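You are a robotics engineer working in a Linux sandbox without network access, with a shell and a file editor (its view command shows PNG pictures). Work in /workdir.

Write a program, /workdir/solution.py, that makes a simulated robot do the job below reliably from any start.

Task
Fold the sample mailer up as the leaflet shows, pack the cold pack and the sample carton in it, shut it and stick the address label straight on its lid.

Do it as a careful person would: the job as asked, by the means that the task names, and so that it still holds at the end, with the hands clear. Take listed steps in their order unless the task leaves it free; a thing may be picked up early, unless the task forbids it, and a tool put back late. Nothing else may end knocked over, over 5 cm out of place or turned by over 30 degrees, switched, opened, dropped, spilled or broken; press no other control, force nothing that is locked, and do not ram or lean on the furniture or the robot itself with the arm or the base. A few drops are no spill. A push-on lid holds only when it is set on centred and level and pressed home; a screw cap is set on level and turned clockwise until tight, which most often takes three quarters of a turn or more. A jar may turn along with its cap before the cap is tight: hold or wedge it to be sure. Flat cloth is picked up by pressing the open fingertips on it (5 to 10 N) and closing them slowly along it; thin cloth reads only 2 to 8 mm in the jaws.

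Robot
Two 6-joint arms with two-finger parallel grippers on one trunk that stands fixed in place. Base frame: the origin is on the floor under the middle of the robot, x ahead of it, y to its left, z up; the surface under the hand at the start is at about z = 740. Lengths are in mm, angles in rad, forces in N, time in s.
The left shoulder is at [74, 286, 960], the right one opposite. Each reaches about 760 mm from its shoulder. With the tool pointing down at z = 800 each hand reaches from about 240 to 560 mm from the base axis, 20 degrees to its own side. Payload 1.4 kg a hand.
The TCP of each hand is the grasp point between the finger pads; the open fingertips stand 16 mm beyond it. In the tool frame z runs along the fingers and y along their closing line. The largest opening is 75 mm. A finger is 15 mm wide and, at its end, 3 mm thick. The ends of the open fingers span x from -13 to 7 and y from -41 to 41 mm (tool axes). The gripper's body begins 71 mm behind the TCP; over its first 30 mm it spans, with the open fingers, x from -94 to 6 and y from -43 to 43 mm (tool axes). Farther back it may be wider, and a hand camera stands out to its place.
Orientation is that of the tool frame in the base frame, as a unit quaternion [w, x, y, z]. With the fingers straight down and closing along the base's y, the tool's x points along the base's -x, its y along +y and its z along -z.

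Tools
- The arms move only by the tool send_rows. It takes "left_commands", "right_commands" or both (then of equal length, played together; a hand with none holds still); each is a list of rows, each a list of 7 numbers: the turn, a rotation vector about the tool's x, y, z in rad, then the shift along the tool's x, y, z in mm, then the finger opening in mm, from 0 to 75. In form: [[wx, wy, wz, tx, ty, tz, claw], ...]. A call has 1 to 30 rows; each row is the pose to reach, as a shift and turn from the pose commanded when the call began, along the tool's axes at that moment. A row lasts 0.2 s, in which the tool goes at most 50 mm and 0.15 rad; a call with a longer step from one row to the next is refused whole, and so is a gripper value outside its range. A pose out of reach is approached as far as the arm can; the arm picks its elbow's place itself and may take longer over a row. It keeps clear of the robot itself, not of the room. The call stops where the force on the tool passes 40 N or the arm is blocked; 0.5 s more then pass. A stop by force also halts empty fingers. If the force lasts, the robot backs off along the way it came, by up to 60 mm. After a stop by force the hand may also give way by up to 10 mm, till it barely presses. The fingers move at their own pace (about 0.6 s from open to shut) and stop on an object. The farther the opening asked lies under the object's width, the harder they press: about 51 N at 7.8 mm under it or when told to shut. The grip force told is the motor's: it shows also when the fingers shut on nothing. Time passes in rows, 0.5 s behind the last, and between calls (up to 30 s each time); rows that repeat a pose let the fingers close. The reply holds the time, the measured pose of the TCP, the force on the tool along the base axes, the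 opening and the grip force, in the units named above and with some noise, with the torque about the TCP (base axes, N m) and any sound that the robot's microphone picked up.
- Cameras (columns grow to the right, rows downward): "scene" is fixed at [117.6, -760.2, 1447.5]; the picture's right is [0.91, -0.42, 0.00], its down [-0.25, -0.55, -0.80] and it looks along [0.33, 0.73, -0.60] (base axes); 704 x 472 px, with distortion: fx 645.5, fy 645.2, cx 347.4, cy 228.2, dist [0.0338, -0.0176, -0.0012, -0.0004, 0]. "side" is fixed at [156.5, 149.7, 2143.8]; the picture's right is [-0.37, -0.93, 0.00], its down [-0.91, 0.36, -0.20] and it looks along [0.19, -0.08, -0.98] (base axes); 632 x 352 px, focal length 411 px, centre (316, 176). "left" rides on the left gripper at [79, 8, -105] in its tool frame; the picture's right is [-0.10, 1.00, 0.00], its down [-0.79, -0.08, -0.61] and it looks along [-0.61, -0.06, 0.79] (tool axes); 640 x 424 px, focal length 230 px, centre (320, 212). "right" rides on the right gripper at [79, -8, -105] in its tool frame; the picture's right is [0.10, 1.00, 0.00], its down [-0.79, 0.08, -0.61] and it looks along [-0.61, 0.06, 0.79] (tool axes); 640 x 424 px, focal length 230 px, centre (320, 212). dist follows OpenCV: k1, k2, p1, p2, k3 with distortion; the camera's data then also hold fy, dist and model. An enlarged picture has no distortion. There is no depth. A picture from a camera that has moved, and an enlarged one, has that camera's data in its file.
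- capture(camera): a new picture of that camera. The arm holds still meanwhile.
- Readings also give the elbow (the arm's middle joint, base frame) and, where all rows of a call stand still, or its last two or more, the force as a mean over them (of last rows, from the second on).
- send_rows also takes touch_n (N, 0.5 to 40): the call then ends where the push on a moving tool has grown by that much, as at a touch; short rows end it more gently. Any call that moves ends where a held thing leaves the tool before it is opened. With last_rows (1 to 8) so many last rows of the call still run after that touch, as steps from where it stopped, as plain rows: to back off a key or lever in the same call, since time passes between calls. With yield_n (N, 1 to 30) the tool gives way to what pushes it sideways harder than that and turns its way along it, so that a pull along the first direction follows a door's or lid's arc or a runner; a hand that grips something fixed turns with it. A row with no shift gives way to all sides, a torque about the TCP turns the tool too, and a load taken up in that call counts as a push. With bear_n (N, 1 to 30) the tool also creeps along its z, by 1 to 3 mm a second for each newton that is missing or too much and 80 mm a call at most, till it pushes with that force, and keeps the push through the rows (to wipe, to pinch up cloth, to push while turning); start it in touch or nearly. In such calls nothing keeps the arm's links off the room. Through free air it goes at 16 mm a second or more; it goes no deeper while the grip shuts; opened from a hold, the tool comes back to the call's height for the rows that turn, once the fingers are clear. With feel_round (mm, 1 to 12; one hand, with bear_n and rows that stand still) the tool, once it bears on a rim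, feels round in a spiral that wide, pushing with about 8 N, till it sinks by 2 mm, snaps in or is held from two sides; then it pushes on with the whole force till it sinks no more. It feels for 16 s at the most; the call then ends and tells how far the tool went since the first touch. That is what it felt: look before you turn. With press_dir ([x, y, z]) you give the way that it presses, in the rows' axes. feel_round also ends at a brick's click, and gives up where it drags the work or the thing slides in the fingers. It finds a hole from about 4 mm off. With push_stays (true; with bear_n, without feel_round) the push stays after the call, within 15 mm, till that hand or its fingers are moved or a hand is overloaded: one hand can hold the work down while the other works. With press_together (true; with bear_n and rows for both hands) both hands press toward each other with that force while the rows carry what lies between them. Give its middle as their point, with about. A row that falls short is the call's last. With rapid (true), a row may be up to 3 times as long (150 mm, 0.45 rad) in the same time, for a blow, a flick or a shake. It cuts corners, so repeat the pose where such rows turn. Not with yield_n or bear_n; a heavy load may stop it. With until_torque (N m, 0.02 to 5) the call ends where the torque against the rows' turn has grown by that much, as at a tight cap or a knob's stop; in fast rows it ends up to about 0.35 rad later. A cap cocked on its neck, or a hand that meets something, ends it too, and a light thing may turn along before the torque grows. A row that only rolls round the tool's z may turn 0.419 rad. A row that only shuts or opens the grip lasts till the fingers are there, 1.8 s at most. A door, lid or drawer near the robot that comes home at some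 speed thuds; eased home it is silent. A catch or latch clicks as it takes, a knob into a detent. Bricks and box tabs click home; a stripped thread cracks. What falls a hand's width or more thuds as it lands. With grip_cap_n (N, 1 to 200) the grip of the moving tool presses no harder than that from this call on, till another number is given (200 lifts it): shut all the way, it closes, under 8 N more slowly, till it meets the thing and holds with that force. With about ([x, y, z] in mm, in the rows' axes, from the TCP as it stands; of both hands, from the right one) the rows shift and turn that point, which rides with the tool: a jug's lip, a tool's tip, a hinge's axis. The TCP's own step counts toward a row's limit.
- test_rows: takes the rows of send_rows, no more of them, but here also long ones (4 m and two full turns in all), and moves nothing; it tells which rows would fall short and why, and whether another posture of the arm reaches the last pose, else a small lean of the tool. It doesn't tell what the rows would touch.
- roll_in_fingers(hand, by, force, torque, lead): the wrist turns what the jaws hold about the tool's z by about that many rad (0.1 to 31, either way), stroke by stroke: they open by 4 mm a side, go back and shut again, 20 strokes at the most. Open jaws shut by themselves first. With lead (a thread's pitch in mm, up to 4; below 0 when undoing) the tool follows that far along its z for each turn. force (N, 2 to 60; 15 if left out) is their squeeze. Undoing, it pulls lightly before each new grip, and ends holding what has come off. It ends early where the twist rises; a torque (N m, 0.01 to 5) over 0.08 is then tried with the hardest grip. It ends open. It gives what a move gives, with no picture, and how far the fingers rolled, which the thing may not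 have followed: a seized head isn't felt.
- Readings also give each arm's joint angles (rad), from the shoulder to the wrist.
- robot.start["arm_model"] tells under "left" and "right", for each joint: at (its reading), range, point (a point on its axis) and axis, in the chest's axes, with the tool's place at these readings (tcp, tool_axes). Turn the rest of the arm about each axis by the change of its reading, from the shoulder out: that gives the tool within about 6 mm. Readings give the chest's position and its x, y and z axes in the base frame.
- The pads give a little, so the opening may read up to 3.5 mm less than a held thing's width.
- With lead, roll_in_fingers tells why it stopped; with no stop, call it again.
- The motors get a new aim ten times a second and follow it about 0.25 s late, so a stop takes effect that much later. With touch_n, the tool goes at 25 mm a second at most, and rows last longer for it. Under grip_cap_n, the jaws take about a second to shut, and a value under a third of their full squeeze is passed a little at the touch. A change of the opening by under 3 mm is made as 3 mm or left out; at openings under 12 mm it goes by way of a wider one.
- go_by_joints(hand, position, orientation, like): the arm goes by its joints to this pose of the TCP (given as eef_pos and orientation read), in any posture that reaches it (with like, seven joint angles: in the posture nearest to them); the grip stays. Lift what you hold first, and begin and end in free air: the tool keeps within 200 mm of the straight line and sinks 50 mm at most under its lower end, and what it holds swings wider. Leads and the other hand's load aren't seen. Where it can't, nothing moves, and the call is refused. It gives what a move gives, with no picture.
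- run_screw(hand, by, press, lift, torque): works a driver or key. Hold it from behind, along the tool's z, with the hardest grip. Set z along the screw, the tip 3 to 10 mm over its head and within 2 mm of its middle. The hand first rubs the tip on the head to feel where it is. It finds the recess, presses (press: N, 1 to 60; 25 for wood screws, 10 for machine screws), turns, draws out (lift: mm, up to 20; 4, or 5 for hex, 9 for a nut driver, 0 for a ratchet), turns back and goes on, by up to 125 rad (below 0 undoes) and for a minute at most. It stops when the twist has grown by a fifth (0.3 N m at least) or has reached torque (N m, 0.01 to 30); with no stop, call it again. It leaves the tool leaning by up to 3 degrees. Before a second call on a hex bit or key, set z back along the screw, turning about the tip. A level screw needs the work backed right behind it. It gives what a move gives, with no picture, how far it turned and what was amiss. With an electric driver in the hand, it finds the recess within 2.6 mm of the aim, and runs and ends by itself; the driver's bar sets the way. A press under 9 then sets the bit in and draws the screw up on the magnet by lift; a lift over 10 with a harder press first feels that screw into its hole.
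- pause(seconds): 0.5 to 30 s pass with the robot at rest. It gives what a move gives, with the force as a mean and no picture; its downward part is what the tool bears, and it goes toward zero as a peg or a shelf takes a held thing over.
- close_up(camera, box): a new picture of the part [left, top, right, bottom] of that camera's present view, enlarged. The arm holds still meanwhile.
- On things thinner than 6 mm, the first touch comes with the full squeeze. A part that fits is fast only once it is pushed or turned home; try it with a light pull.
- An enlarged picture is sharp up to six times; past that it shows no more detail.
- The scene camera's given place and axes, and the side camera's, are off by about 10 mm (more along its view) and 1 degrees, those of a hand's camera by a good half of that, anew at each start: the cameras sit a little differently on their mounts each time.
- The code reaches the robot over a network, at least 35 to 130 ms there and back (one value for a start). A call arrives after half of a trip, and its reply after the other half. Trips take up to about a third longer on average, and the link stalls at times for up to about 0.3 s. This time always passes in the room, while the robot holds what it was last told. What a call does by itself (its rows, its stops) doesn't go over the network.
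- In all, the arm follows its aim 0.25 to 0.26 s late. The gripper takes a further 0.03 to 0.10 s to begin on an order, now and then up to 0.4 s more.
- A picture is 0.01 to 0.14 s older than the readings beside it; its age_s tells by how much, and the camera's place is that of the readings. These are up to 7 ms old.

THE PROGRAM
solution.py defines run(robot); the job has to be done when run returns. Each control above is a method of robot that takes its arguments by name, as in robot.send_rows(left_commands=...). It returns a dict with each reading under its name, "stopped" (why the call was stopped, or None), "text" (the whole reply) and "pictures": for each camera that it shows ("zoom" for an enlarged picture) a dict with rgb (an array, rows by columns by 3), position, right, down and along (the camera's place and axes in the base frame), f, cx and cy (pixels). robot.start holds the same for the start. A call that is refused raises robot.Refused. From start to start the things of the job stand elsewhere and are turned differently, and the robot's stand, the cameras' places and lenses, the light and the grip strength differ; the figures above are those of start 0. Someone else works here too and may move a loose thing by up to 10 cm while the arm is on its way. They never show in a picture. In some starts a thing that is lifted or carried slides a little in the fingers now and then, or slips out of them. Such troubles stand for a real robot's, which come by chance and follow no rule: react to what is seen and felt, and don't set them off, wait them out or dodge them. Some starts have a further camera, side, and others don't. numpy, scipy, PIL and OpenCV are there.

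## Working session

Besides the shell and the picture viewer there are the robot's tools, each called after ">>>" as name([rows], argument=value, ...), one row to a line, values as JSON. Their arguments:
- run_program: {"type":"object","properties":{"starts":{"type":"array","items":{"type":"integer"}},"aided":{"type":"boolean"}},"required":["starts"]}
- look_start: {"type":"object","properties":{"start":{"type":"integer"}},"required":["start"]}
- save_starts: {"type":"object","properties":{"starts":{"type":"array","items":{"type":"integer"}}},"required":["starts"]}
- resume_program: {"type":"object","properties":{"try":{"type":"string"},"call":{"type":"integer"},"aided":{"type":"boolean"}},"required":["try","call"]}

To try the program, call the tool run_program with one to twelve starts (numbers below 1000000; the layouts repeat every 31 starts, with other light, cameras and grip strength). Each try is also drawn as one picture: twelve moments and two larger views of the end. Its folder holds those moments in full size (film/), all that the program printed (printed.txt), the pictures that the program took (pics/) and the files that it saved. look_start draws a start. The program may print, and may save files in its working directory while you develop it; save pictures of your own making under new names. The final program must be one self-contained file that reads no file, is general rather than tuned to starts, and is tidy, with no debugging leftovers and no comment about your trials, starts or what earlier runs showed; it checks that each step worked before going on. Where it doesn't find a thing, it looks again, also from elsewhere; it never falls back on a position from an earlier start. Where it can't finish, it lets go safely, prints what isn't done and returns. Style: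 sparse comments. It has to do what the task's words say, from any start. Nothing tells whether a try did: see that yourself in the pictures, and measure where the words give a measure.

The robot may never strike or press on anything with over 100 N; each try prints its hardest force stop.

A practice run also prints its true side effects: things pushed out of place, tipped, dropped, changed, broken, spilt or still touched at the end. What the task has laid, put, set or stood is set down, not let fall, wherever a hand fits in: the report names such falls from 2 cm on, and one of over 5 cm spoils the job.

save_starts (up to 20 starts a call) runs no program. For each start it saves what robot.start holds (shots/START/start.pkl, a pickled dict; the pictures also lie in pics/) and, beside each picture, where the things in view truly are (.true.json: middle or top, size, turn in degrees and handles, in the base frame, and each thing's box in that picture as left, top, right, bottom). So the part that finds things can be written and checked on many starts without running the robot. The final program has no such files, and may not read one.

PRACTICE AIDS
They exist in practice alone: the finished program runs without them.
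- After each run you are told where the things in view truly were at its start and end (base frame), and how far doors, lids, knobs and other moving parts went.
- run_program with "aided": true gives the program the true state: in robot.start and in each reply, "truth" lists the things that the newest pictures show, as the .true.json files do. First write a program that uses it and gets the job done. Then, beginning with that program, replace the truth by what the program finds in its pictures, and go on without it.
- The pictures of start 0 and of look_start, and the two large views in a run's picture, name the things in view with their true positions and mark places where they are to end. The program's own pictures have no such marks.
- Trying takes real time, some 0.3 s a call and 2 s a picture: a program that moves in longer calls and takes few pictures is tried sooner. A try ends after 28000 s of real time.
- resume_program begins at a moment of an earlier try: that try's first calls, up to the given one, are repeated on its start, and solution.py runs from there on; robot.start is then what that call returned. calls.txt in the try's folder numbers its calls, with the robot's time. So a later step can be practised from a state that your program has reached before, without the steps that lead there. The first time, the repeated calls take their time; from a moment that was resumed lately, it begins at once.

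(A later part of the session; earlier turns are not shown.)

```bash
cd /workdir; cat src/h_setup.py; cat src/m_run.py
```

```text
# ---------------------------------------------------------------- making ready

LABEL, GOODS = "address label", ("cold pack", "sample carton")


def calibrate(b, count):
    """Measures arms and cameras on the blank where it lies; tells whether it has lain still meanwhile."""
    b.survey.moved(b.M)
    b.survey.add_fixed()
    for hand in HANDS:
        b.survey.tour(hand, count, b.solids(hand))
        b.travel(hand, park(hand))
    b.survey.add_fixed()
    if not b.survey.solve():
        return False
    b.M = b.survey.blank()
    return True


def views_of_table(b):
    views = [b.rig.look(name) for name in b.rig.mounts]
    for hand in HANDS:
        b.travel(hand, aimed((300, 130 * SIDE[hand], 910), -75 * SIDE[hand], 10), 60)
        views.append(b.rig.look(hand))
        b.travel(hand, park(hand))
    return views


@insisting("the flat mailer could not be found")
def find_mailer(b):
    b.M = search_blank(b.rig.lenses.values() if b.M is None else views_of_table(b))[1]
    return calibrate(b, 6)


def note(b, name, T):
    _, length, width, height = THINGS[name]
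    place = flat(*T[:2, 3], wrap(yaw_of(T) + 90, 180) - 90)
    b.things[name] = raised(place, height)
    if name == LABEL:
        b.room.blocks["feeder"] = Block(place @ shift(0, 61, 0), (60, 59), height)
    else:
        b.room.blocks[name] = Block(place, (length / 2, width / 2), 2 * height)


def likely_places(b, hand, name, views):
    """Where to look for a thing: where it was last seen, round that, where other pictures show it, then all over."""
    if name in b.things:
        last = b.things[name][:2, 3]
        yield from (last + out * unit(last - shoulder(hand)[:2]) for out in (0, -80, 80))
        b.travel(hand, park(hand))
        views = [b.rig.look(camera) for camera in b.rig.mounts]
    yield from (T[:2, 3] for T in (sighting(view, name) for view in views) if T is not None)
    yield from (vec(x, y * SIDE[hand]) for y in (330, 500, 160, 0) for x in (300, 450, 600))


def find(b, name, views=()):
    """Finds a loose thing and measures its pose from close by."""
    hand = "right" if name == LABEL else "left"
    for place in likely_places(b, hand, name, views):
        for _ in range(3):
            b.travel(hand, overlook(b.solids(hand), hand, vec(*place, TABLE + THINGS[name][3]), 110), 60)
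            T = sighting(b.rig.look(hand), name)
            if T is None:
                break
            if np.linalg.norm(T[:2, 3] - place) < 45:
                return note(b, name, T)
            place = T[:2, 3]
    raise Trouble(f"the {name} could not be found")


def survey_room(b):
    for hand in HANDS:
        b.rig.jump(hand, park(hand))
    find_mailer(b)
    views = views_of_table(b)
    clear, edge = find_leaflet(views)
    if clear > 0.15:
        b.room.blocks["leaflet"] = Block(edge @ shift(150, 0, 0), (150, 240), 260)
    clear, edge = find_table_edge(views)
    if clear > 0.1:
        b.room.edge = edge
    find(b, LABEL, views)
    b.travel("right", park("right"))
    for name in GOODS:
        find(b, name, views)


def rate_site(room, poses, mailer, M):
    """About 1 where the joints, the arms and the mailer all have ample room with the mailer at M, under 0 where not."""
    joints = (min(margin(hand, M @ T) for hand, T, _ in poses) - 0.05) / 0.25
    if joints < 0:
        return joints - 2
    arms = np.vstack([body(hand, inverse(hand, M @ T), hull(claw)) for hand, T, claw in poses])
    fixed = [block.solid() for name, block in room.blocks.items() if name not in GOODS]
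    rates = np.minimum(1, [joints, distances(arms, fixed) / 28, distances(arms, [BEAM]) / 25, distances(mailer, fixed) / 18 + 0.2,
                           room.inland(tf(M, (0, -85, 0))[:2]) / 20])
    return rates.min() + rates.mean() / 3 - abs(yaw_of(M) + 90) / 200


def pushed_away(M):
    return M @ shift(0, max(0, 400 - M[0, 3]), 0)


def choose_sites(b):
    """Finds the best place for each stage of the folding, and what hands and mailer will sweep over near the table."""
    places = [flat(x, y, yaw) for x in range(360, 436, 15) for y in range(-60, 221, 20) for yaw in (-100, -90, -80)]
    stages = Rehearsal([raise_walls, fold_ears, roll_sides, fold_flaps, shut_lid]).stages

    def way(mailer, before, M):
        return np.vstack([tf(between(before, M, s), mailer) for s in (0.33, 0.67, 1)])

    def rate(k, before, M):
        return rate_site(b.room, stages[k][0], way(stages[k][1], before, M), M) - apart(before, M)[0] / 1500

    first = best((min(rate(0, M, M), rate(1, M, pushed_away(M))), M) for M in places)[1]
    b.sites = [first, pushed_away(first)]
    for k in range(2, len(stages)):
        b.sites.append(best((rate(k, b.sites[-1], M), M) for M in places)[1])
    swept = []
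    for (poses, mailer), before, site in zip(stages, [first] + b.sites, b.sites):
        swept += [way(mailer, before, site)] + [tf(site @ T, hull(claw)) for _, T, claw in poses]
    b.swept = np.vstack([points[points[:, 2] < TABLE + 32] for points in swept])


GRIP = tool((3, 0, -6), 0, 29)


def grasp(b, T, solids):
    """How easy the better grasp of a thing at T is, and the thing's pose turned to suit it."""
    turned = [T @ pose(rz(flip)) for flip in (0, 180)]
    return best((ease("left", [P @ GRIP, raised(P @ GRIP, 60)], solids, hull(75, 24)), P) for P in turned)


def free_spot(b, name):
    """The best move of a thing, in a straight line over the table, to where it is out of the way and easy to grasp."""
    T, block = b.things[name], b.room.blocks[name]
    rim = np.pad(edge_points([rectangle(-1, 1, -1, 1) * block.half], 10)[0], ((0, 0), (0, 1)))
    others = [beside for key, beside in b.room.blocks.items() if key != name]
    blank, options = mailer_points(b.M, b.angles), []
    for x in range(280, 640, 20):
        for y in np.arange(max(520, *(b.things[good][1, 3] for good in GOODS)), 180, -20):
            move = shift(x - T[0, 3], y - T[1, 3], 0)
            way = [Block(between(block.place, move @ block.place, s), block.half, 0) for s in np.linspace(0.2, 1, 9)]
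            rims = np.array([tf(step.place, rim) for step in way])
            passing = min(*(beside.beside(rims).min() for beside in others), *(step.beside(blank).min() for step in way))
            room = min(beside.beside(rims[-1]).min() for beside in others)
            if b.room.inland(rims[-1, :, :2]).min() > 15:
                options.append((200 * min(0.6, grasp(b, move @ T, b.room.solids(name))[0]) + 6 * min(passing, 15) + 2 * min(room, 40)
                                + 5 * min(way[-1].beside(b.swept).min(), 30) - np.linalg.norm(move[:3, 3]) / 8, move))
    return best(options)[1]


def slide(b, name, move):
    """Slides a thing over the table with the fingertips on its top."""
    top = b.things[name][:3, 3] + THINGS[name][3] * UP
    poses = [reaching("left", top + s * move[:3, 3], 0) for s in np.linspace(0, 1, 5)]
    drag = 2.5 * unit(move[:3, 3])
    b.travel("left", raised(poses[0], 45), 0)
    b.rig.follow("left", [to(raised(poses[0], 10), 15)], free=True)
    b.rig.follow("left", [to(poses[0], 4), to(force=-5 * UP, hold=1), *[to(P, 8, drag - 5 * UP) for P in poses[1:]],
                          to(force=-2 * UP), to(), to(raised(poses[-1], 40), 15)])
    note(b, name, move @ b.things[name])
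    find(b, name)


def well_placed(b, name):
    return b.room.blocks[name].beside(b.swept).min() > 14 and grasp(b, b.things[name], b.room.solids(name))[0] > 0.25


def clear_goods(b):
    """Slides the goods out of the way of the folding, and to where the hand can take them."""
    for name in 3 * sorted(GOODS, key=lambda good: -b.things[good][1, 3]):
        if not well_placed(b, name):
            move = free_spot(b, name)
            if np.linalg.norm(move[:3, 3]) > 12:
                slide(b, name, move)


@insisting("the flat mailer was lost from sight")
def locate_blank(b, hand):
    b.travel(hand, overlook(b.solids(hand), hand, tf(b.M, (0, 30, 0))), 60)
    view = b.rig.look(hand)
    found = find_blank(view, b.M)
    b.M = levelled(view.pose @ found[0]) if found else search_blank(views_of_table(b))[1]
    return found is not None


def push_blank(b):
    """Makes the first stroke of the best way to the site."""
    for seat, side, path in plan_strokes(b.room, b.M, b.sites[0]):
        hand, poses = stroke_poses(b.room, b.M, seat, side, path)
        if hand:
            break
    else:
        raise Trouble("the flat mailer cannot be pushed into place")
    b.travel(other(hand), park(other(hand)))
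    b.travel(hand, poses[0], 0)
    b.rig.follow(hand, [to(raised(poses[1], 14), 20), to(poses[1], 5)], free=True)
    b.M = b.M @ flat(*path[-1, :2], np.degrees(path[-1, 2]), 0)
    pushes = [to(B, 9, 1.6 * unit((B - A)[:3, 3]) - 3.5 * UP) for A, B in zip(poses[1:], poses[2:])]
    clear = shift(*8 * b.M[:3, :2] @ side) @ poses[-1]
    b.rig.follow(hand, [to(force=-3.5 * UP), *pushes, to(force=pushes[-1][2]), to(clear, 8), to(raised(clear, 60), 20)])
    locate_blank(b, hand)


def on_site(b, within):
    distance, turn = apart(b.M, b.sites[0])
    return distance < within and 160 * turn < within


@insisting("the flat mailer does not come into place", 4)
def place_blank(b):
    clear_goods(b)
    locate_blank(b, "left")
    for _ in range(12):
        if not on_site(b, 10):
            push_blank(b)
    for name in GOODS:
        find(b, name)
    clear_goods(b)
    b.travel("left", park("left"))
    return on_site(b, 16) and calibrate(b, 2) and on_site(b, 20)


# ---------------------------------------------------------------- the job

STEPS = [
    ("finding the things", survey_room),
    ("choosing where to work", choose_sites),
    ("laying the blank out", place_blank),
    ("raising the front and back walls", raise_walls),
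    ("folding the ears in", fold_ears),
    ("rolling the side walls in", roll_sides),
    ("packing", pack_goods),
    ("folding the lid's flaps", fold_flaps),
    ("shutting the lid", shut_lid),
    ("sticking the label on", stick_label),
]


def withdraw(b):
    """Lets go of what the hands hold and takes them clear."""
    for hand in HANDS:
        if b.rig.arms[hand].force.any() or b.pinches(hand):
            b.let_go(hand, 40, 60)
    for hand in HANDS:
        b.travel(hand, park(hand), 75)


def run(robot):
    b, todo = Bench(robot), list(STEPS)
    try:
        while todo:
            todo[0][1](b)
            todo.pop(0)
    except (Trouble, robot.Refused) as trouble:
        print(f"Stopped: {trouble}. Not done: {'; '.join(name for name, _ in todo)}.")
    try:
        withdraw(b)
    except (Trouble, robot.Refused) as trouble:
        print(f"The hands are not parked: {trouble}.")
```

```bash
cd /workdir; cat src/i_fold.py
```

```text
# ---------------------------------------------------------------- folding

LIFTED = "left back ear"
FLOOR_HOLD = tool((-50, -28, CARD), 18, 52, -60)


def ear_grip(front=0.0, back=0.0):
    """The left hand's grip on the back ear, with the creases before it at these angles."""
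    return hinged(-59, front) @ frame(LIFTED, {LIFTED: 32, "back": back}) @ tool((-99, 92, CARD / 2), -5, 90, 90)


@insisting("the back ear does not lift off the table", 5)
def lift_ear(b):
    """Walks the ear up by its edge, so that a finger fits under it."""
    def edge(angle, out, up=0):
        return raised(tool(spot(LIFTED, {LIFTED: angle}, -140.4 - out, 84, 0), 0, 8, 90), up)

    def inward(angle):
        return 6 * frame(LIFTED, {LIFTED: angle})[:3, 0]

    down = -2.5 * UP
    b.approach("left", 0, edge(0, 16, 50), to(edge(0, 16, 15), 20), to(edge(0, 16, -1), 5), to(force=down))
    b.do("left", [to(edge(0, 2, -1), 4, down + (2.5, 0, 0)), to(force=down + (4.5, 0, 0)), to(force=inward(0) + down / 2, hold=1),
                  to(force=inward(0)), *[to(edge(k, 2), 3, inward(k)) for k in (9, 18, 27, 36, 45)],
                  to(edge(45, 8), 8), to(edge(45, 22), 10), to(edge(22, 28, 20), 20)], braced=True)
    b.bent(LIFTED, 32)
    b.look(["left"], LIFTED)
    return b.angles[LIFTED] > 9


@insisting("the back ear could not be gripped")
def take_ear(b):
    if b.angles[LIFTED] < 8:
        lift_ear(b)
    grip = ear_grip()
    wide = shift(*12 * grip[:3, 1] * np.sign(grip[2, 1])) @ grip
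    b.approach("left", 34, shift(-62, 0, 25) @ wide, to(shift(-58, 0, 0) @ wide, 10), to(wide, 8))
    b.do("left", [to(grip, 4, claw=0, hold=3)])
    if b.pinches("left"):
        b.angles[LIFTED] = 32
        return True
    b.let_go("left", 34, 60)
    b.look(["left"], LIFTED)
    return False


@insisting("the front wall does not stay up")
def crease_front(b):
    """Holds the front wall down and swings the rest of the blank up about its crease."""
    def lifted(k):
        return ear_grip(front=k), rx(k), (b.moment("front", k) + 40 * np.cos(np.radians(k))) / 151 * UP

    b.hold("right", tool((-20, -88, CARD), 30, 32, -30), 12)
    b.sweep("left", [[lifted(k) for k in ks] for ks in ((10, 20, 30), (40, 50, 60), (70, 78))], 12)
    b.bent("front", 78)
    b.do("left", [to(ear_grip(front=k), 15) for k in (68, 58, 48, 38)])
    held = b.goal("right")
    b.do("right", b.eased("right") + [to(hinged(-59, -15) @ backed(held, 20), 8), to(raised(backed(held, 60), 30), 20)])
    b.do("left", [to(ear_grip(front=k), 12) for k in (28, 18, 8, 0)])
    b.look(["right"], "front")
    return b.angles["front"] > 22


@insisting("the back wall does not lift")
def lever_back(b):
    """Levers the back wall up by its ear, so that a finger fits under it."""
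    def levered(k):
        return ear_grip(back=k), rx(k), 0.8 * b.moment("back", k) / 34 * UP

    b.hold("right", FLOOR_HOLD, 20)
    if not b.pinches("left"):
        take_ear(b)
    b.sweep("left", [[levered(15), levered(30)], [levered(44)]], 3)
    b.bent("back", 44)
    rest = ear_grip(back=b.angles["back"])
    b.do("left", [to(rest, 4), to(claw=24, hold=2), to(backed(rest, 50), 10)], braced=True)
    b.angles[LIFTED] = 17
    b.look(["left"], "back", LIFTED)
    return b.angles["back"] > 10


def back_push(b, angle, drag=None):
    """The stage of a sweep that has the back wall at this angle."""
    y, slope = np.interp(angle, (55, 114), (122, 118)), np.interp(angle, (114, 158), (25, 37))
    drag = np.interp(angle, (45, 80, 124, 140, 158), (0, 0.3, 0.35, 0.3, 0.15)) if drag is None else drag
    force = (b.moment("back", angle) + 35 * np.cos(np.radians(angle)) + 56 * max(0, angle - 135)) / (y - 59)
    return against("back" if y < 122 else "lid", {"back": angle}, -55, y, 5, 90 - slope, 90), rx(angle), force * vec(0, -drag, 1)


def release_back(b, angle):
    """Lets the back wall spring back from this angle."""
    b.bent("back", angle + 2)
    clear = back_push(b, b.angles["back"] - 16)[0]
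    easing = [back_push(b, k, 0.2) for k in np.arange(angle - 13, b.angles["back"], -14)]
    b.do("left", [to(T, 10, R @ push) for T, R, push in easing]
         + [to(clear, 8), to(shift(-120, 0, 0) @ clear, 20), to(shift(-140, 0, 60) @ clear, 30)], braced=True)
    b.lift_off("right", 70)
    b.look(HANDS, "back", "lid")


@insisting("the back wall does not come up")
def raise_back(b):
    """Slips a finger under the back wall and bends that over until the lid meets the holding hand."""
    def under(x, z):
        return tool((x, 122, z), 5, 63, 90)

    if not b.rig.arms["right"].force.any():
        b.hold("right", FLOOR_HOLD, 20)
    b.approach("left", 0, under(-175, 30), to(under(-150, 4), 10), to(under(-115, 4), 8))
    b.do("left", [to(under(-85, 4), 6, (1, 0, 0.3)), to(under(-60, 7), 5, (1.5, 0, 1))])
    b.sweep("left", [[back_push(b, k) for k in ks] for ks in ((35,), (45, 55), (68, 80), (92, 104), (114, 124), (129,))])
    release_back(b, 129)
    return b.angles["back"] > 45


@insisting("the mailer does not slide away from the robot")
def push_away(b, site):
    """Pushes the mailer by the foot of its back wall until the hands have room in front of it."""
    distance = (inv(b.M) @ site)[1, 3]
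    if distance > 9:
        start = tool((0, 35, 10), 60, 15, -60)
        b.approach("left", 0, raised(start, 70), to(start, 10))
        b.do("left", [to(shift(0, 21 + distance, 0) @ start, 5, hold=1), to(shift(0, distance - 10, 70) @ start, 12)])
        b.M = b.M @ shift(0, distance, 0)
        b.look(HANDS, "back")
    return (inv(b.M) @ site)[1, 3] < 14


@insisting("the back wall does not stay up")
def crease_back(b):
    """Bends the back wall on, with the mailer held beside the lid's way."""
    start = back_push(b, min(75, b.angles["back"]) - 14)[0]
    b.hold("right", tool((-184, 0, CARD), 0, 10, 90), 28)
    b.approach("left", 0, shift(-120, 0, 0) @ start, to(start, 12))
    b.sweep("left", [[back_push(b, k) for k in ks] for ks in ((70, 85), (100, 112), (124, 134), (143, 150), (154,), (158,), (158,))])
    release_back(b, 156)
    return b.angles["back"] > 72


@insisting("the front wall could not be gripped")
def take_front(b):
    """Grips the front wall, stands it upright and holds the mailer down by it."""
    def grip(k):
        return hinged(-59, 90 - k) @ tool((-52, -59, 26), 0, 36)

    around = pose(grip(68)[:3, :3], spot("front", b.angles, -52, -88, CARD))
    around = around @ shift(0, -18 * np.sign(around[1, 1]), 0)
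    b.approach("left", 38, backed(around, 80), to(backed(around, 40), 15), to(around, 8))
    b.do("left", [to(grip(68), 4, -4 * UP, claw=0, hold=4)])
    if b.pinches("left"):
        b.do("left", [to(grip(91), 4, -6 * UP, hold=2)])
        b.angles["front"] = 90
        return True
    b.let_go("left", 38)
    b.look(["left"], "front")
    return False


def raise_walls(b):
    b.hold("right", tool((-40, 80, CARD), 15, 38), 18)
    b.look(["left"])
    take_ear(b)
    crease_front(b)
    lever_back(b)
    raise_back(b)
    push_away(b, b.next_site())
    crease_back(b)
    take_front(b)
    b.look(["right"], "front")


@insisting("an ear does not stay in")
def fold_ear(b, hand, wall):
    """Bends an ear so far over that it springs back to a right angle."""
    ear, model = f"{hand} {wall} ear", f"left {wall} ear"
    end = 172 if wall == "back" else 164

    def pushed(k, share=1.0):
        angles = {**b.angles, model: k}
        if wall == "back":
            y, attitude = np.interp(k, (90, 140), (72, 66)), (np.interp(k, (0, 90, 165), (0, 30, 45)), 55, 75)
        else:
            y, attitude = -76, (np.interp(k, (0, 90, 165), (-10, 15, 6)), 45, 85)
        return against(model, angles, -127, y, *attitude), frame(model, angles)[:3, :3], share * b.moment(ear, k) / 42 * vec(0.2, 0, 1)

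    start = pushed(min(0, b.angles[ear]) - 22)[0]
    b.approach(hand, 0, raised(backed(start, 60), 30), to(backed(start, 40), 20), to(start, 10))
    b.sweep(hand, [[pushed(k) for k in ks] for ks in ((0, 20, 40), (60, 80, 100), (120, 140), (155, end))], 8)
    back = [pushed(*stage) for stage in ((145, 0.4), (120, 0.2), (95, 0), (70, 0))]
    b.do(hand, [to(T, 12, R @ push) for T, R, push in back] + [to(raised(backed(back[-1][0], 50), 30), 20)], braced=True)
    b.bent(ear, end - 8)
    b.look([hand], ear, wall)
    return b.angles[ear] > 78


@insisting("the back wall leans out too far")
def right_back(b):
    """Pushes the back wall upright again."""
    def behind(k):
        return against("back", {"back": k}, -62, 112, 0, 58, 90)

    start, clear = behind(min(74, b.angles["back"]) - 15), behind(66)
    b.approach("right", 0, shift(-110, 0, 10) @ start, to(start, 10))
    b.do("right", [to(behind(80), 5, (0, -1, 0)), to(behind(94), 5, (0, -4, 0), hold=2), to(behind(86), 3), to(clear, 6),
                   to(shift(-110, 0, 10) @ clear, 15)], braced=True)
    b.look(["right"], "back")
    return b.angles["back"] > 70


@insisting("the right ears could not be gripped together")
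def pinch_ears(b):
    """Takes both right ears in one grip and draws them down, which stands the back wall upright."""
    def grip(z, y=11):
        return tool((-85, y, z), 0, 0, 90, 35)

    b.approach("right", 34, backed(grip(18), 110), to(backed(grip(18), 50), 15), to(grip(14), 6))
    b.do("right", [to(grip(5), 3), to(force=-4 * UP, hold=1)])
    floor, rise = b.tip("right")[2, 3], max(0, 87.5 - b.angles["back"])
    b.do("right", [to(grip(floor), 3), to(grip(floor + rise, 11 + rise / 4), 3, hold=1)])
    b.rig.settle("right", 0.7)
    b.do("right", [to(claw=0, hold=12)], grip_cap_n=5)
    b.do("right", [to(grip(floor), 2, -7 * UP, hold=1), to(force=-11 * UP, hold=1)])
    b.do("right", [to(force=-11 * UP, hold=5)], grip_cap_n=200)
    before, b.angles["back"] = b.angles["back"], 88
    b.look([], "back")
    if b.pinches("right") and b.angles["back"] > 83:
        return True
    b.let_go("right", 34, 110)
    b.angles["back"] = before
    b.look(["right"], "back", "right back ear", "right front ear")
    return False


def fold_ears(b):
    b.move_on("left")
    fold_ear(b, "right", "back")
    fold_ear(b, "right", "front")
    if b.angles["back"] < 75:
        right_back(b)
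    b.do("left", [to(hinged(-59, 3) @ b.goal("left"), 3, -10 * UP)])
    pinch_ears(b)
    b.let_go("left")
    b.look(["left"], "front", "back")
    b.move_on("right")
    fold_ear(b, "left", "back")
    fold_ear(b, "left", "front")


def wall_grip(z, gap=9.4, tilt=0):
    """The hand astride a side wall, its outer finger on the outer face."""
    return tool((gap / 2 - 89.8, -12, z), 0, tilt, 90, 19)


def seat_tabs(b, hand):
    """Draws the inner wall down in a light grip until its tabs click into the floor."""
    for _ in range(4):
        b.do(hand, [to(claw=0, hold=7)], grip_cap_n=7)
        b.do(hand, [to(wall_grip(12), 2, -12 * UP, hold=1), to(wall_grip(6), 2, -14 * UP, hold=2)])
        if "click" in b.rig.heard:
            break
        b.do(hand, [to(force=-3 * UP), to(claw=17, hold=3), to(wall_grip(22), 4, hold=1)], grip_cap_n=200)
        b.do(hand, [to(claw=0, hold=5)])
    b.do(hand, [to(force=-10 * UP, claw=0, hold=4)], grip_cap_n=200)
    return "click" in b.rig.heard


@insisting("a side wall does not lock")
def roll_side(b, hand):
    """Raises the outer wall, rolls the inner one in over the ears and keeps hold of both."""
    outer, top, inner = (f"{hand} {part}" for part in ("outer", "top", "inner"))

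    def pushed(up, over, tilt, gap=0, s=25, pull=0.0):
        angles = {"left outer": up, "left top": over / 2, "left inner": over / 2}
        place = ("left inner", angles, -158.1 - s, -12)
        T = against(*place, 0, tilt, 90, 19) if up + over < 190 else tool(spot(*place, 0), 0, tilt, 90, 19)
        force = max(b.moment(top, over / 2) / (s + 3), b.moment(outer, up) / (s + 3 + 63 * np.cos(np.radians(over))) if over < 30 else 0)
        return shift(*-gap / 2 * T[:3, 1] * np.sign(T[0, 1])) @ T, frame("left inner", angles)[:3, :3], force * vec(-pull, 0, 1)

    holder, under = other(hand), tool((-195, -12, 6), 0, 46, 90, 19)
    held = b.goal(holder)
    b.travel(hand, b.place(hand, shift(-40, 0, 45) @ under), 0)
    b.do(holder, [to(force=-4 * UP), to(about((-88, 0, 0), ry(-8)) @ held, 5, hold=1)])
    b.do(hand, [to(shift(-38, 0, 0) @ under, 12), to(under, 8)], free=True)
    b.do(holder, [to(held, 5), to(force=-12 * UP, hold=1)])
    b.angles[outer] = 6
    b.look([], outer)
    b.sweep(hand, [[pushed(20, 3, 46, s=40), pushed(35, 6, 45, s=40), pushed(50, 14, 45, s=30)], [pushed(65, 24, 44), pushed(80, 40, 40)]], 8)
    T, R, push = pushed(80, 40, 40, 44)
    b.do(hand, [to(between(b.goal(hand), T, i / 4), 8, R @ push, claw=11 * i) for i in (1, 2, 3, 4)])
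    b.sweep(hand, [[pushed(88, 62, 34, 44, pull=0.2), pushed(90, 90, 26, 44, pull=0.3)], [pushed(90, 110, 20, 44, 28, 0.2), pushed(90, 128, 14, 44, 32)]], 7)
    b.do(hand, [to(wall_grip(28, 44, 6), 4, -3 * UP), to(wall_grip(18, 44), 4, -2 * UP, hold=1)])
    b.rig.heard = ""
    for _ in range(3):
        if b.do(hand, [to(wall_grip(18, gap), 3, claw=gap) for gap in (36, 28, 20) if gap < b.gap(hand)] + [to(wall_grip(18), 3, claw=0, hold=4)]):
            break
    b.angles.update({outer: 90, top: 86, inner: 94, f"{hand} front ear": 90, f"{hand} back ear": 90})
    if seat_tabs(b, hand):
        return True
    b.let_go(hand, 44, 100)
    b.look([hand], outer, top, inner)
    return False


def roll_sides(b):
    roll_side(b, "left")
    b.let_go("right", 24, 110)
    b.look(["right"], "right front ear", "right back ear")
    b.move_on("left")
    roll_side(b, "right")
    b.let_go("right")
    b.move_on("left")
    b.let_go("left")
    b.look(HANDS, "lid")
    for hand in HANDS:
        b.hold(hand, tool((-82.5, -2, 67), 0, 0, 0, 12), 25)
        b.lift_off(hand)
        b.lookout(hand)
    b.look(HANDS, "lid", "left outer", "right outer")
    if min(b.angles[wall] for wall in ("front", "back", "left outer", "right outer")) < 80:
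        raise Trouble("the walls have sprung open")
```

```bash
cd /workdir; cat src/j_pack.py src/k_shut.py src/l_label.py; cat dev/harness.py dev/build.py
```

```text
# ---------------------------------------------------------------- packing

def sight_near(b, camera, name, near):
    view = b.rig.zoom(camera, tf(near, 1.9 * corners_of(name)))
    return view and sighting(view, name, near)


def holds(b, name):
    return abs(b.gap("left") - THINGS[name][2] + 1) < 5


def pick(b, name):
    """Takes a thing by its long sides; gives its pose in the tip frame, or None where that has failed."""
    find(b, name)
    easy, T = grasp(b, b.things[name], b.solids("left", name))
    if easy < 0:
        slide(b, name, free_spot(b, name))
        return None
    b.travel("left", raised(T @ GRIP, 40), 75)
    b.rig.settle("left")
    seen = sight_near(b, "left", name, T)
    if seen is None or np.linalg.norm((seen - T)[:3, 3]) > 15:
        return None
    T = T @ flat(*(inv(T) @ seen)[:2, 3], wrap(yaw_of(inv(T) @ seen), 180), 0)
    b.rig.follow("left", [to(T @ GRIP, 8, hold=1)], free=True)
    b.rig.settle("left")
    b.rig.follow("left", [to(claw=0, hold=7)], grip_cap_n=8)
    if holds(b, name):
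        del b.room.blocks[name]
        return inv(GRIP)
    b.rig.follow("left", [to(claw=75, hold=3), to(raised(T @ GRIP, 50), 12)])
    return None


def lying_inside(b, name):
    """The thing's pose in the mailer's frame if it lies on the floor, clear of where the lid's flaps go, else None."""
    b.travel("left", b.M @ tool((0, -15, 130), 90, 22), 75)
    seen = sight_near(b, "left", name, b.M @ shift(0, 0, CARD + THINGS[name][3]))
    if seen is None:
        return None
    note(b, name, seen)
    x, y, _ = tf(inv(b.M) @ seen, corners_of(name)).T
    return inv(b.M) @ seen if abs(x).max() < 74 and -53 < y.min() and y.max() < 62 else None


@insisting("a thing could not be packed", 5)
def pack(b, name, x):
    """Lays a thing along the mailer's depth, against the back wall."""
    held = pick(b, name)
    if held is None:
        return False

    def over(y, z):
        return flat(x, y, 90, CARD + THINGS[name][3] + z) @ inv(held)

    b.rig.follow("left", [to(raised(b.rig.arms["left"].goal, 12), 6)], free=True)
    if b.carry("left", b.M @ over(-2, 84), tf(held, corners_of(name))) and holds(b, name):
        seen = sight_near(b, "left", name, b.rig.tip("left") @ held)
        if seen is not None:
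            held = held @ shift((inv(b.rig.tip("left") @ held) @ seen)[0, 3], 0, 0)
        if b.do("left", [to(over(0, 60), 10), to(over(2, 24), 10)], free=True):
            b.rig.settle("left")
            b.do("left", [to(over(2, 0), 4), to(force=-3 * UP), to(over(7, 0), 3, -2 * UP, hold=1), to()])
        b.do("left", [to(claw=THINGS[name][2] + 5, hold=3), to(over(4, 34), 8), to(over(-10, 94), 20)], grip_cap_n=200)
    b.look(["left"])
    return lying_inside(b, name) is not None


def pack_goods(b):
    pack(b, "cold pack", 30)
    pack(b, "sample carton", -33)


# ---------------------------------------------------------------- shutting the lid

@insisting("the lid could not be gripped")
def hold_lid(b):
    grip = frame("lid", b.angles) @ inv(frame("lid", {"back": 90})) @ tool((-62, 59, 122), 0, 70)
    b.approach("right", 40, backed(grip, 95), to(grip, 12, hold=1))
    b.do("right", [to(claw=0, hold=4)])
    held = b.pinches("right")
    if not held:
        b.let_go("right", 40, 95)
    b.look(["left"], "lid")
    return held


def flap_leg(b, crease, angle):
    """The leg that brings a flap of the lid to this angle with one finger, the other one behind the lid."""
    model = crease.replace("right", "left")
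    angles, gap = {**b.angles, model: angle}, np.interp(angle, (80, 115, 140, 172), (75, 52, 38, 8))
    x, y, tilt = (-48, 278.8, 64) if crease == "tuck" else (-118.7, 174, 70)
    T = tool(spot(model, angles, x, y, 0), np.interp(angle, (40, 140), (20, 0)), tilt)
    T = T @ shift(0, gap / 2 + np.interp(angle, (0, 60, 120), (7, 3, 0)), 0)
    return to(T, 9, frame(model, angles)[:3, 2] * b.moment(crease, angle) / 42 * np.interp(angle, (115, 140), (1, 0)), claw=gap)


def fold_flap(b, hand, crease):
    """Bends a flap flat onto the lid and keeps both in the grip."""
    start = flap_leg(b, crease, -28)[0]
    b.approach(hand, 75, backed(start, 50), to(start, 15))
    b.do(hand, [flap_leg(b, crease, k) for k in (0, 20, 40, 60, 80, 100, 115, 128, 140)], braced=True)
    b.do(hand, [flap_leg(b, crease, 156), to(flap_leg(b, crease, 172)[0], 5, claw=0, hold=4)])
    b.angles[crease] = 172


def release_flap(b, hand, crease):
    legs = [flap_leg(b, crease, k) for k in (156, 140, 128, 115, 102, 90, 70)]
    b.do(hand, [to(T, 6, claw=claw, hold=hold) for (T, _, _, claw, _), hold in zip(legs, (2, 1, 0, 1, 0, 0, 1))] + [to(backed(legs[-1][0], 55), 20)])
    b.angles[crease] = 87


@insisting("the lid's flaps do not stay in")
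def fold_flaps(b):
    hold_lid(b)
    if b.angles["tuck"] < 75:
        fold_flap(b, "left", "tuck")
        release_flap(b, "left", "tuck")
        b.look(["left"], "tuck", "lid")
    fold_flap(b, "left", "left wing")
    b.let_go("right", 40, 95)
    b.look(["right"], "lid")
    fold_flap(b, "right", "right wing")
    for hand in ("right", "left"):
        release_flap(b, hand, hand + " wing")
    b.look(HANDS, "lid", "tuck", "left wing", "right wing")
    return min(b.angles["left wing"], b.angles["right wing"]) > 78 and b.angles["tuck"] > 72


@insisting("the lid does not shut")
def shut_lid(b):
    """Lowers the lid with its tuck flap pinched inward, so that this passes behind the front wall."""
    def normal(angle):
        return frame("lid", {"back": 90, "lid": angle})[:3, 2]

    def on_lid(angle, radius, gap, force, lean=0):
        T = tool(spot("lid", {"back": 90, "lid": angle}, -22, 122.2 + radius, 0), 0, 14, 0, lean)
        return to(T @ shift(0, -gap / 2, 0), 7, force * normal(angle), claw=gap)

    def astride(angle, tuck, force, more=0):
        angles = {"back": 90, "lid": angle, "tuck": tuck}
        span = spot("lid", angles, -22, 197, 0) - spot("tuck", angles, -22, 271, 0)
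        return on_lid(angle, 75, np.linalg.norm(span) + more, force, np.degrees(np.arctan2(span[2], span[1])))

    def touch():
        _, y, z = tf(b.tip("left"), (0, b.gap("left") / 2, 0))
        return np.degrees(np.arctan2(59 - y, z - 65.5)), np.hypot(59 - y, z - 65.5)

    b.hold("right", tool((-86, -25, 66), 0, 45, 90), 12)
    start = on_lid(min(0, b.angles["lid"]) - 8, 100, 75, 0)[0]
    b.approach("left", 75, backed(start, 50), to(start, 12))
    b.do("left", [on_lid(k, 100, 75, force) for k, force in ((0, 1), *((k, 2.5) for k in range(10, 71, 10)), (55, 1), (35, 0))], braced=True)
    over = astride(42, 80, 0, 16)
    b.do("left", [to(backed(over[0], 25), 12, claw=over[3]), over], free=True)
    b.rig.settle("left")
    b.do("left", [astride(48, 80, 0.6, 10)], braced=True)
    b.do("left", [astride(48, 95, 0.3), astride(48, 110, 0.3), astride(48, 122, 0.3), astride(48, 122, 0.3, -5)[:4] + (3,)], braced=True, grip_cap_n=10)
    (angle, radius), grip = touch(), b.tip("left")
    b.do("left", [to(about((0, 59, 64.5), rx(k - angle)) @ grip, 6, 4 * (k - 40) / radius * normal(k)) for k in np.linspace(angle, 70, 4)], braced=True)
    (angle, radius), lean = touch(), np.degrees(np.arcsin(b.tip("left")[2, 1]))
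    b.do("left", [on_lid(angle, radius, b.gap("left") + 8, 2.2, lean - 8), on_lid(angle + 1, radius, 52, 2.6, 12), on_lid(angle + 3, radius, 70, 3, 4)], braced=True, grip_cap_n=200)
    b.do("left", [on_lid(83, radius, 75, 5, 2), on_lid(90, radius, 75, 6), to(force=-10 * UP, hold=2)], braced=True)
    b.angles.update({"lid": 88, "tuck": 90, "left wing": 90, "right wing": 90})
    for hand in HANDS:
        b.lift_off(hand)
    b.lookout("right")
    b.hold("left", tool((-22, -42, 66), 0, 14), 22)
    b.lift_off("left")
    b.look(HANDS, "lid")
    return b.angles["lid"] > 85


# ---------------------------------------------------------------- the label

LABEL_PLACE = shift(15, 0, 65.5)


def label_grip(heading):
    """The right hand's pose in the frame of the label that it holds by the near edge."""
    return tool((0, -13, 0), heading, 90, -90)


def peeling(heading, slope):
    """The right hand's pose for taking the label, in the frame of the label on its feeder."""
    return shift(0, -8, 0) @ pose(rx(-slope)) @ tool((0, 0, 0), heading, 90, -90)


def tilted_label(slope, height=0):
    """The label's pose in the mailer's frame, with its far edge over its place on the lid."""
    return raised(LABEL_PLACE, height) @ about((0, 22, 0), rx(-slope))


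def plan_label(b, M):
    """How easily the label goes from its feeder to the lid at M, the grip's heading and the slopes at both ends."""
    solids, options = [BEAM, TABLETOP] + mailer_solids(M, b.angles), []
    for heading in range(80, 161, 10):
        taking = best((ease("right", [backed(b.things[LABEL] @ peeling(heading, slope), d) for d in (0, 50)], solids, hull(40, 48))
                       - abs(slope - 30) / 200, slope) for slope in range(15, 51, 5))
        laying = best((ease("right", [shift(*M[:3, :3] @ (0, 0, z)) @ M @ shift(x, 0, 0) @ tilted_label(slope) @ label_grip(heading)
                                      for x, z in ((0, 30), (0, 0), (0, -6))], solids, hull(12, 48)) - abs(slope - 31) / 200, slope) for slope in (28, 31, 34))
        options.append((min(taking[0], laying[0]) - abs(heading - 115) / 500, heading, taking[1], laying[1]))
    return best(options)


def turn_mailer(b):
    """Turns the shut mailer counterclockwise by a push on the front of its left wall."""
    start = tool((-108, -42, 35), 0, 35)
    b.approach("left", 0, raised(backed(start, 30), 20), to(start, 10))
    b.do("left", [to(shift(55, 4, 0) @ start, 5, (2, 0, 0), hold=1), to(start, 12), to(raised(backed(start, 30), 40), 20)])
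    b.M = b.M @ about((20, 20, 0), rz(20))
    b.look(HANDS)


def peel_label(b, heading, slope):
    """Takes the label off its feeder by the free edge."""
    T = b.things[LABEL]
    b.travel("right", backed(T @ peeling(heading, slope), 45), 40)
    b.rig.settle("right")
    seen = sight_near(b, "right", LABEL, T)
    if seen is not None and apart(seen, T)[0] < 15:
        note(b, LABEL, seen)
    T = b.things[LABEL]
    b.rig.follow("right", [to(T @ peeling(heading, slope), 8, hold=1)], free=True)
    b.rig.settle("right", 0.6)
    b.rig.follow("right", [to(claw=20, hold=1), to(claw=0, hold=6)], grip_cap_n=10)
    b.rig.follow("right", [to(T @ shift(0, -back, up) @ peeling(heading, slope), step) for back, up, step in ((3, 8, 3), (10, 25, 5), (20, 50, 8))])


def label_seen(b, expected):
    """The label's pose in the frame of the one expected, as the left hand's camera sees it, else None."""
    for headings in ((15, 30, 0, 45), (-30, -15, -45)):
        b.lookout("left", headings)
        seen = sight_near(b, "left", LABEL, expected)
        if seen is not None:
            return flat(*(inv(expected) @ seen)[:2, 3], wrap(yaw_of(inv(expected) @ seen), 180), 0)
    return None


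def pinning(b, point):
    """The left hand's pose with its open fingertips on the lid, to the left and right of a point."""
    poses = [tool(point, 0, 0, roll, lean) for roll in (90, -90) for lean in (0, -10, -20, -30)]
    solids = b.solids("left")
    return best((ease("left", [b.M @ T, b.M @ raised(T, 40)], solids, hull(44, 40)) - k / 200, T) for k, T in enumerate(poses))[1]


@insisting("the label did not come onto the lid")
def lay_label(b):
    find(b, LABEL)
    _, heading, taking, laying = plan_label(b, b.M)
    peel_label(b, heading, taking)
    grip = label_grip(heading)
    if not b.carry("right", b.M @ tilted_label(laying, 30) @ grip, tf(inv(grip), corners_of(LABEL))):
        return False
    b.rig.follow("right", [to(b.M @ tilted_label(laying, 10) @ grip, 8, hold=1)], free=True)
    b.rig.settle("right")
    off = label_seen(b, b.rig.tip("right") @ inv(grip))
    if off is None:
        b.rig.follow("right", [to(b.M @ tilted_label(laying, 50) @ grip, 12, claw=40)], grip_cap_n=200)
        return False
    touching = b.M @ tilted_label(laying) @ inv(off) @ grip
    b.rig.follow("right", [to(raised(touching, 7), 3, hold=1)])
    b.rig.settle("right")
    b.rig.follow("right", [to(touching, 2), to(force=-UP, hold=1)])
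    opened, away = shift(*6 * tilted_label(laying)[:3, 2] @ b.M[:3, :3].T) @ touching, -b.M[:3, 1]
    lowered = shift(*5 * away - 11 * UP) @ opened
    b.rig.follow("right", [to(opened, 3, claw=12, hold=3), to(lowered, 2, -UP, hold=2)], grip_cap_n=200)
    pin = pinning(b, tf(LABEL_PLACE, (0, 12, 1)))
    b.approach("left", 44, raised(pin, 40), to(raised(pin, 8), 8))
    b.rig.settle("left")
    b.do("left", [to(pin, 2), to(force=-4 * UP, hold=1), to(force=-8 * UP, hold=2)])
    b.rig.follow("right", [to(shift(*30 * away) @ lowered, 2, hold=1), to(shift(*36 * away + 40 * UP) @ lowered, 8)])
    b.lift_off("left", 40)
    return True


def stick_label(b):
    for _ in range(3):
        if plan_label(b, b.M)[0] < 0.4:
            turn_mailer(b)
    lay_label(b)
    b.travel("right", park("right"))
    for y, claw in ((0, 0), (-12, 64), (12, 64)):
        T = pinning(b, tf(LABEL_PLACE, (0, y, 0)))
        b.do("left", [to(raised(T, 25), 15, claw=claw, hold=3), to(raised(T, 8), 8), to(T, 3), to(force=-8 * UP, hold=2)])
        b.lift_off("left", 25)
    b.look(["left"])
    off = label_seen(b, b.M @ LABEL_PLACE)
    if off is None or abs(yaw_of(off)) > 6:
        raise Trouble("the label does not lie straight on the lid")

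# ---- development harness
from scipy.optimize import least_squares
import pickle,base64,zlib,time,sys,io,traceback
np.set_printoptions(precision=1,suppress=True,linewidth=200)
T0=time.time();_print=print;LOGF=open('log.txt','w');NOTES=[]
def print(*a): _print(*a,file=LOGF,flush=True)
def flag(*a): print('!!',*a);NOTES.append('[%d] '%ROBOT.n+' '.join(map(str,a)))
class Counted:
    def __init__(s,robot,n=0): s._r=robot;s.n=n;s.start=robot.start;s.Refused=robot.Refused;s.truth={};s.last={};s.pics=0
    def __getattr__(s,k):
        def f(**a):
            s.n+=1;r=getattr(s._r,k)(**a)
            if k in('capture','close_up'):
                s.pics+=1;s.last={t['name'].replace('sample mailer ',''):t for t in r.get('truth') or []};s.truth.update(s.last);RECENT.update(s.last)
            elif k!='pause': RECENT.clear()
            if r.get('stopped'): flag('stop in',stack(),str(r['stopped'])[:70])
            x=[l for l in r['text'].split('\n') if not l.startswith(('left_','right_','chest','t:','left joints','right joints','stopped','stops so far','heard: nothing')) and 'f, cx and cy' not in l and l]
            if x and k in('send_rows','pause','go_by_joints'):
                print('  [%d]'%s.n,stack(1),str(x)[:260],r.get('heard',''))
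                if 'reach' in str(x) or 'leant' in str(x): NOTES.append('[%d] %s %s'%(s.n,stack(1),str(x).replace('out of reach, approached as far as the arm can','')[:130]))
            return r
        return f
RECENT={}
def stack(n=2):
    f=sys._getframe();L=[]
    while f:
        if f.f_code.co_name not in('stack','f','follow','do','hold','approach','let_go','carry','travel','lift_off','sweep','repeated','<genexpr>','send','logged','look','fit_mailer','g','sighting','sight_near'): L.append(f.f_code.co_name)
        f=f.f_back
    return '<'.join(L[:n])
class Pk(pickle.Pickler):
    def persistent_id(s,o):
        if isinstance(o,Counted): return 'robot'
        if isinstance(o,type) and o.__name__ in globals() and globals()[o.__name__] is o: return 'cls:'+o.__name__
def checkpoint(name,b):
    with open(f'ck_{name}.pkl','wb') as f: Pk(f).dump((ROBOT.n,name,b))
    print('CK',name,'call',ROBOT.n,'pics',ROBOT.pics,'%.0fs'%(time.time()-T0))
LONG={'front wall':'front','back wall':'back','lid':'lid','tuck flap':'tuck'}
for _h in HANDS: LONG.update({_h+' front ear':_h+' front ear',_h+' back ear':_h+' back ear',_h+' outer wall':_h+' outer',_h+' wall top':_h+' top',_h+' inner wall':_h+' inner',_h+' lid wing':_h+' wing'})
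def short(c): return {'front':'FW','back':'BW','lid':'LID','tuck':'TK'}.get(c) or ''.join(w[0].upper() for w in c.split())
def true_state(t):
    A={LONG[k]:v['now'] for k,v in t.items() if k in LONG};m=t.get('sample mailer')
    if m is None: return None,A
    P=[vec(0,0,0)];Q=[vec(*m['centre'])]
    for k,v in t.items():
        p=LONG.get(k,'')
        if p.endswith('outer'): P.append(vec(PANELS[p][1][0],0,0));Q.append(v['pivot'])
        if p in('front','back'): P.append(vec(0,PANELS[p][1][1],0));Q.append(v['pivot'])
        if p.endswith('inner') and p.replace('inner','outer') in A and p.replace('inner','top') in A: P.append(spot(p,A,PANELS[p][1][0],0));Q.append(v['pivot'])
    P,Q=np.array(P,float),np.array(Q,float)
    x=least_squares(lambda x:np.r_[(tf(flat(*x),P)-Q)[:,:2].ravel(),wrap(x[2]-m['yaw'])],[*m['centre'][:2],m['yaw']]).x
    return flat(*x),A
def fmt(T): return '(%.0f %.0f %.1f)'%(*T[:2,3],yaw_of(T))
def fmt1(T): return '(%.1f %.1f %.1f)'%(*T[:2,3],yaw_of(T))
def angs(A): return ' '.join(f'{short(c)}{A[c]:.0f}' for c in CREASES if c in A and abs(A[c])>1.5)
def wh(b,h,tag=''): print(' ',tag,h,'goal',b.goal(h)[:3,3],'is',b.tip(h)[:3,3],'F',b.axes(h).T@b.rig.reply[h+'_wrist_force'],'gap',b.rig.arms[h].gap)
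def snap(b,tag='',cam='scene',room=60):
    v=b.rig.zoom(cam,np.vstack([mailer_points(b.M,b.angles)+d for d in room*np.vstack([np.eye(3),-np.eye(3)[:2]])]))
    if v: cv2.imwrite(f's{ROBOT.n:03d}_{tag}.jpg',v.rgb[:,:,::-1],[1,92])
    M,A=true_state(RECENT);print('  snap',tag,ROBOT.n,fmt1(inv(b.M)@b.off@M) if M is not None else '',angs(A))
def logged(step,args):
    b=args[0]
    if isinstance(b,Rehearsal): return step(*args)
    name=step.__name__+''.join('_'+a.split()[0] for a in args[1:] if isinstance(a,str))
    if 'hold' not in name: print('>',name,ROBOT.n)
    try: ok=step(*args)
    except Miss as e: flag('miss',name,e);raise
    if not ok: flag('failed',name,'gaps',b.gap('left'),b.gap('right'),angs(b.angles))
    return ok
_fit=fit_mailer
def fit_mailer(views,M0,A0,loose,far=False):
    t=time.time();M,A,share=_fit(views,M0,A0,loose,far);TM,TA=true_state(RECENT);b=BENCH
    if TM is not None: TM=b.off@TM
    if 'keep' in FLAGS:
        V=[dict(v.__dict__,rgb=cv2.imencode('.png',v.rgb)[1]) for v in views];pickle.dump((V,M0,A0,loose,far,TM,TA,stack(),M,A,share),open(f'look{ROBOT.n:03d}.pkl','wb'))
    bad={c:A[c]-TA[c] for c in TA if abs(A[c]-TA[c])>(5 if c in loose or c in('front','back','lid') else 12)};D=inv(TM)@M if TM is not None else np.eye(4)
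    print('  look',ROBOT.n,stack(1),''.join(v.name[:2]+' ' for v in views)+'share %.2f'%share,'moved',fmt1(inv(M0)@M),'err',fmt1(D) if TM is not None else '?','|',angs(TA or A),'| off',' '.join(f'{short(c)}{d:+.0f}' for c,d in bad.items()),'%.1fs'%(time.time()-t))
    if bad or np.linalg.norm(D[:2,3])>3.5 or abs(yaw_of(D))>2 or share<=.52:
        if 'quiet' not in FLAGS: flag('look',stack(1),'%.2f'%share,fmt1(D),' '.join(f'{short(c)}{d:+.0f}' for c,d in bad.items()))
    if 'truth' in FLAGS: return M if TM is None else TM,{**A0,**TA},1
    return M,A,share
_calibrate=calibrate
def calibrate(b,count):
    ok=_calibrate(b,count);M=true_state(RECENT)[0]
    if ok and M is not None: b.off=b.M@inv(M)
    print('calibrated',ok,fmt(b.M),'vs true',fmt1(inv(M)@b.M) if M is not None else '');return ok
_sighting=sighting
def sighting(view,name,near=None):
    T=_sighting(view,name,near);t=ROBOT.last.get(name)
    if view.name in HANDS and stack(1)!='<listcomp>':
        o='  sight %d %s %s '%(ROBOT.n,stack(1),name)+(fmt(T) if T is not None else 'none')
        if t:
            X=BENCH.off@flat(*t['centre'][:2],t['yaw']);o+=' true %s z%.0f tilt %s'%(fmt(X),t['centre'][2],t.get('tilt'))
        print(o)
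    return T
def traced(name,after=None):
    f=globals()[name]
    def g(b,*a):
        if isinstance(b,Rehearsal): return f(b,*a)
        print('>',name,ROBOT.n,*[x for x in a if isinstance(x,(str,int))]);r=f(b,*a)
        if after: print('  ',after(b,*a))
        return r
    globals()[name]=g
traced('push_blank',lambda b:'%s true %s'%(fmt(b.M),ROBOT.last.get('sample mailer',{}).get('centre')))
traced('slide',lambda b,n,m:'%s by %s now %s'%(n,m[:2,3],fmt(b.things[n])))
for _n in('fold_flap','release_flap','peel_label','turn_mailer','seat_tabs'): traced(_n,lambda b,*a:'gaps %s %s'%(b.gap('left'),b.gap('right')))
def run(robot):
    global ROBOT,BENCH
    ROBOT=Counted(robot);k0=0
    if STATE:
        class U(pickle.Unpickler):
            def persistent_load(s,p): return ROBOT if p=='robot' else globals()[p[4:]]
        ROBOT.n,k0,b=U(io.BytesIO(zlib.decompress(base64.b64decode(STATE)))).load()
    else: b=Bench(ROBOT);b.off=np.eye(4)
    BENCH=b;end='done';b.__dict__.setdefault('watching',set())
    for a in b.rig.arms.values(): a.__dict__.setdefault('astray',False)
    try:
        if 'experiment' in globals(): return experiment(b)
        for k,(name,step) in enumerate(STEPS):
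            if k0<=k<int(FLAGS.get('stop',99)):
                print('=====',k,name);step(b)
                for v in b.rig.lenses.values(): v.rgb=None
                if k==0: print('leaflet',fmt(b.room.blocks['leaflet'].place@shift(-150,0,0)),'edge',fmt(b.room.edge))
                if k==1: print('sites',*map(fmt,b.sites))
                checkpoint(k+1,b)
        if 'stop' not in FLAGS: withdraw(b)
    except Exception as e:
        end='ENDED in %d %s: %r'%(k if 'k' in locals() else -1,name if 'k' in locals() else '',e);print(traceback.format_exc())
        if not isinstance(e,Trouble): end+=traceback.format_exc()[-500:]
    finally:
        print(end);_print('\n'.join(NOTES[-12:]));_print(end,'calls',ROBOT.n,'pics',ROBOT.pics,'%.0fs'%(time.time()-T0))
_do=Bench.do
def do(b,hand,legs,*a,**k):
    r=_do(b,hand,legs,*a,**k)
    if not isinstance(b,Rehearsal) and any(x in FLAGS.get('trace','').split(',') for x in stack(3).split('<')):
        n=ROBOT.n;v=b.rig.zoom(FLAGS.get('cam','scene'),np.vstack([mailer_points(b.M,b.angles)+d for d in 20*np.vstack([np.eye(3),-np.eye(3)[:2]])]))
        if v: cv2.imwrite(f't{n:03d}.jpg',v.rgb[:,:,::-1],[1,92])
        M,A=true_state(RECENT);arm=b.rig.arms[hand]
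        print('   %d %s'%(n,hand[0]),b.goal(hand)[:3,3].round().astype(int),'lag',(b.goal(hand)-b.tip(hand))[:3,3].round().astype(int),'F',b.axes(hand).T@arm.force,'g%.0f'%arm.gap,fmt(inv(b.M)@b.off@M) if M is not None else '',angs(A))
    return r
Bench.do=do
import sys,glob,base64,zlib
# build.py                      -> the plain program
# build.py dev [flags] [ck.pkl] [extra.py] -> with the development overlay
s=''.join(open(f).read() for f in sorted(glob.glob('/workdir/src/?_*.py')))
if len(sys.argv)>1:
    a=sys.argv[2:];ck=[x for x in a if x.endswith('.pkl')];ex=[x for x in a if x.endswith('.py')]
    s=s.replace("if step(*args):","if logged(step, args):")
    s=s.replace("agreed = misfit <","print('misfit %.2f sights'%misfit,len(self.sights));agreed = misfit <")
    s+='\nFLAGS=%r\n'%dict((x+'=1').split('=')[:2] for x in a if x not in ck+ex)
    s+='STATE=%r\n'%(base64.b64encode(zlib.compress(open(ck[0],'rb').read())).decode() if ck else None)
    s+=open('/workdir/dev/harness.py').read()+''.join(open(x).read() for x in ex)
compile(s,'solution.py','exec');open('/workdir/solution.py','w').write(s)
```

```bash
cd /workdir; python dev/build.py dev truth keep
```

```text
(no output)
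```

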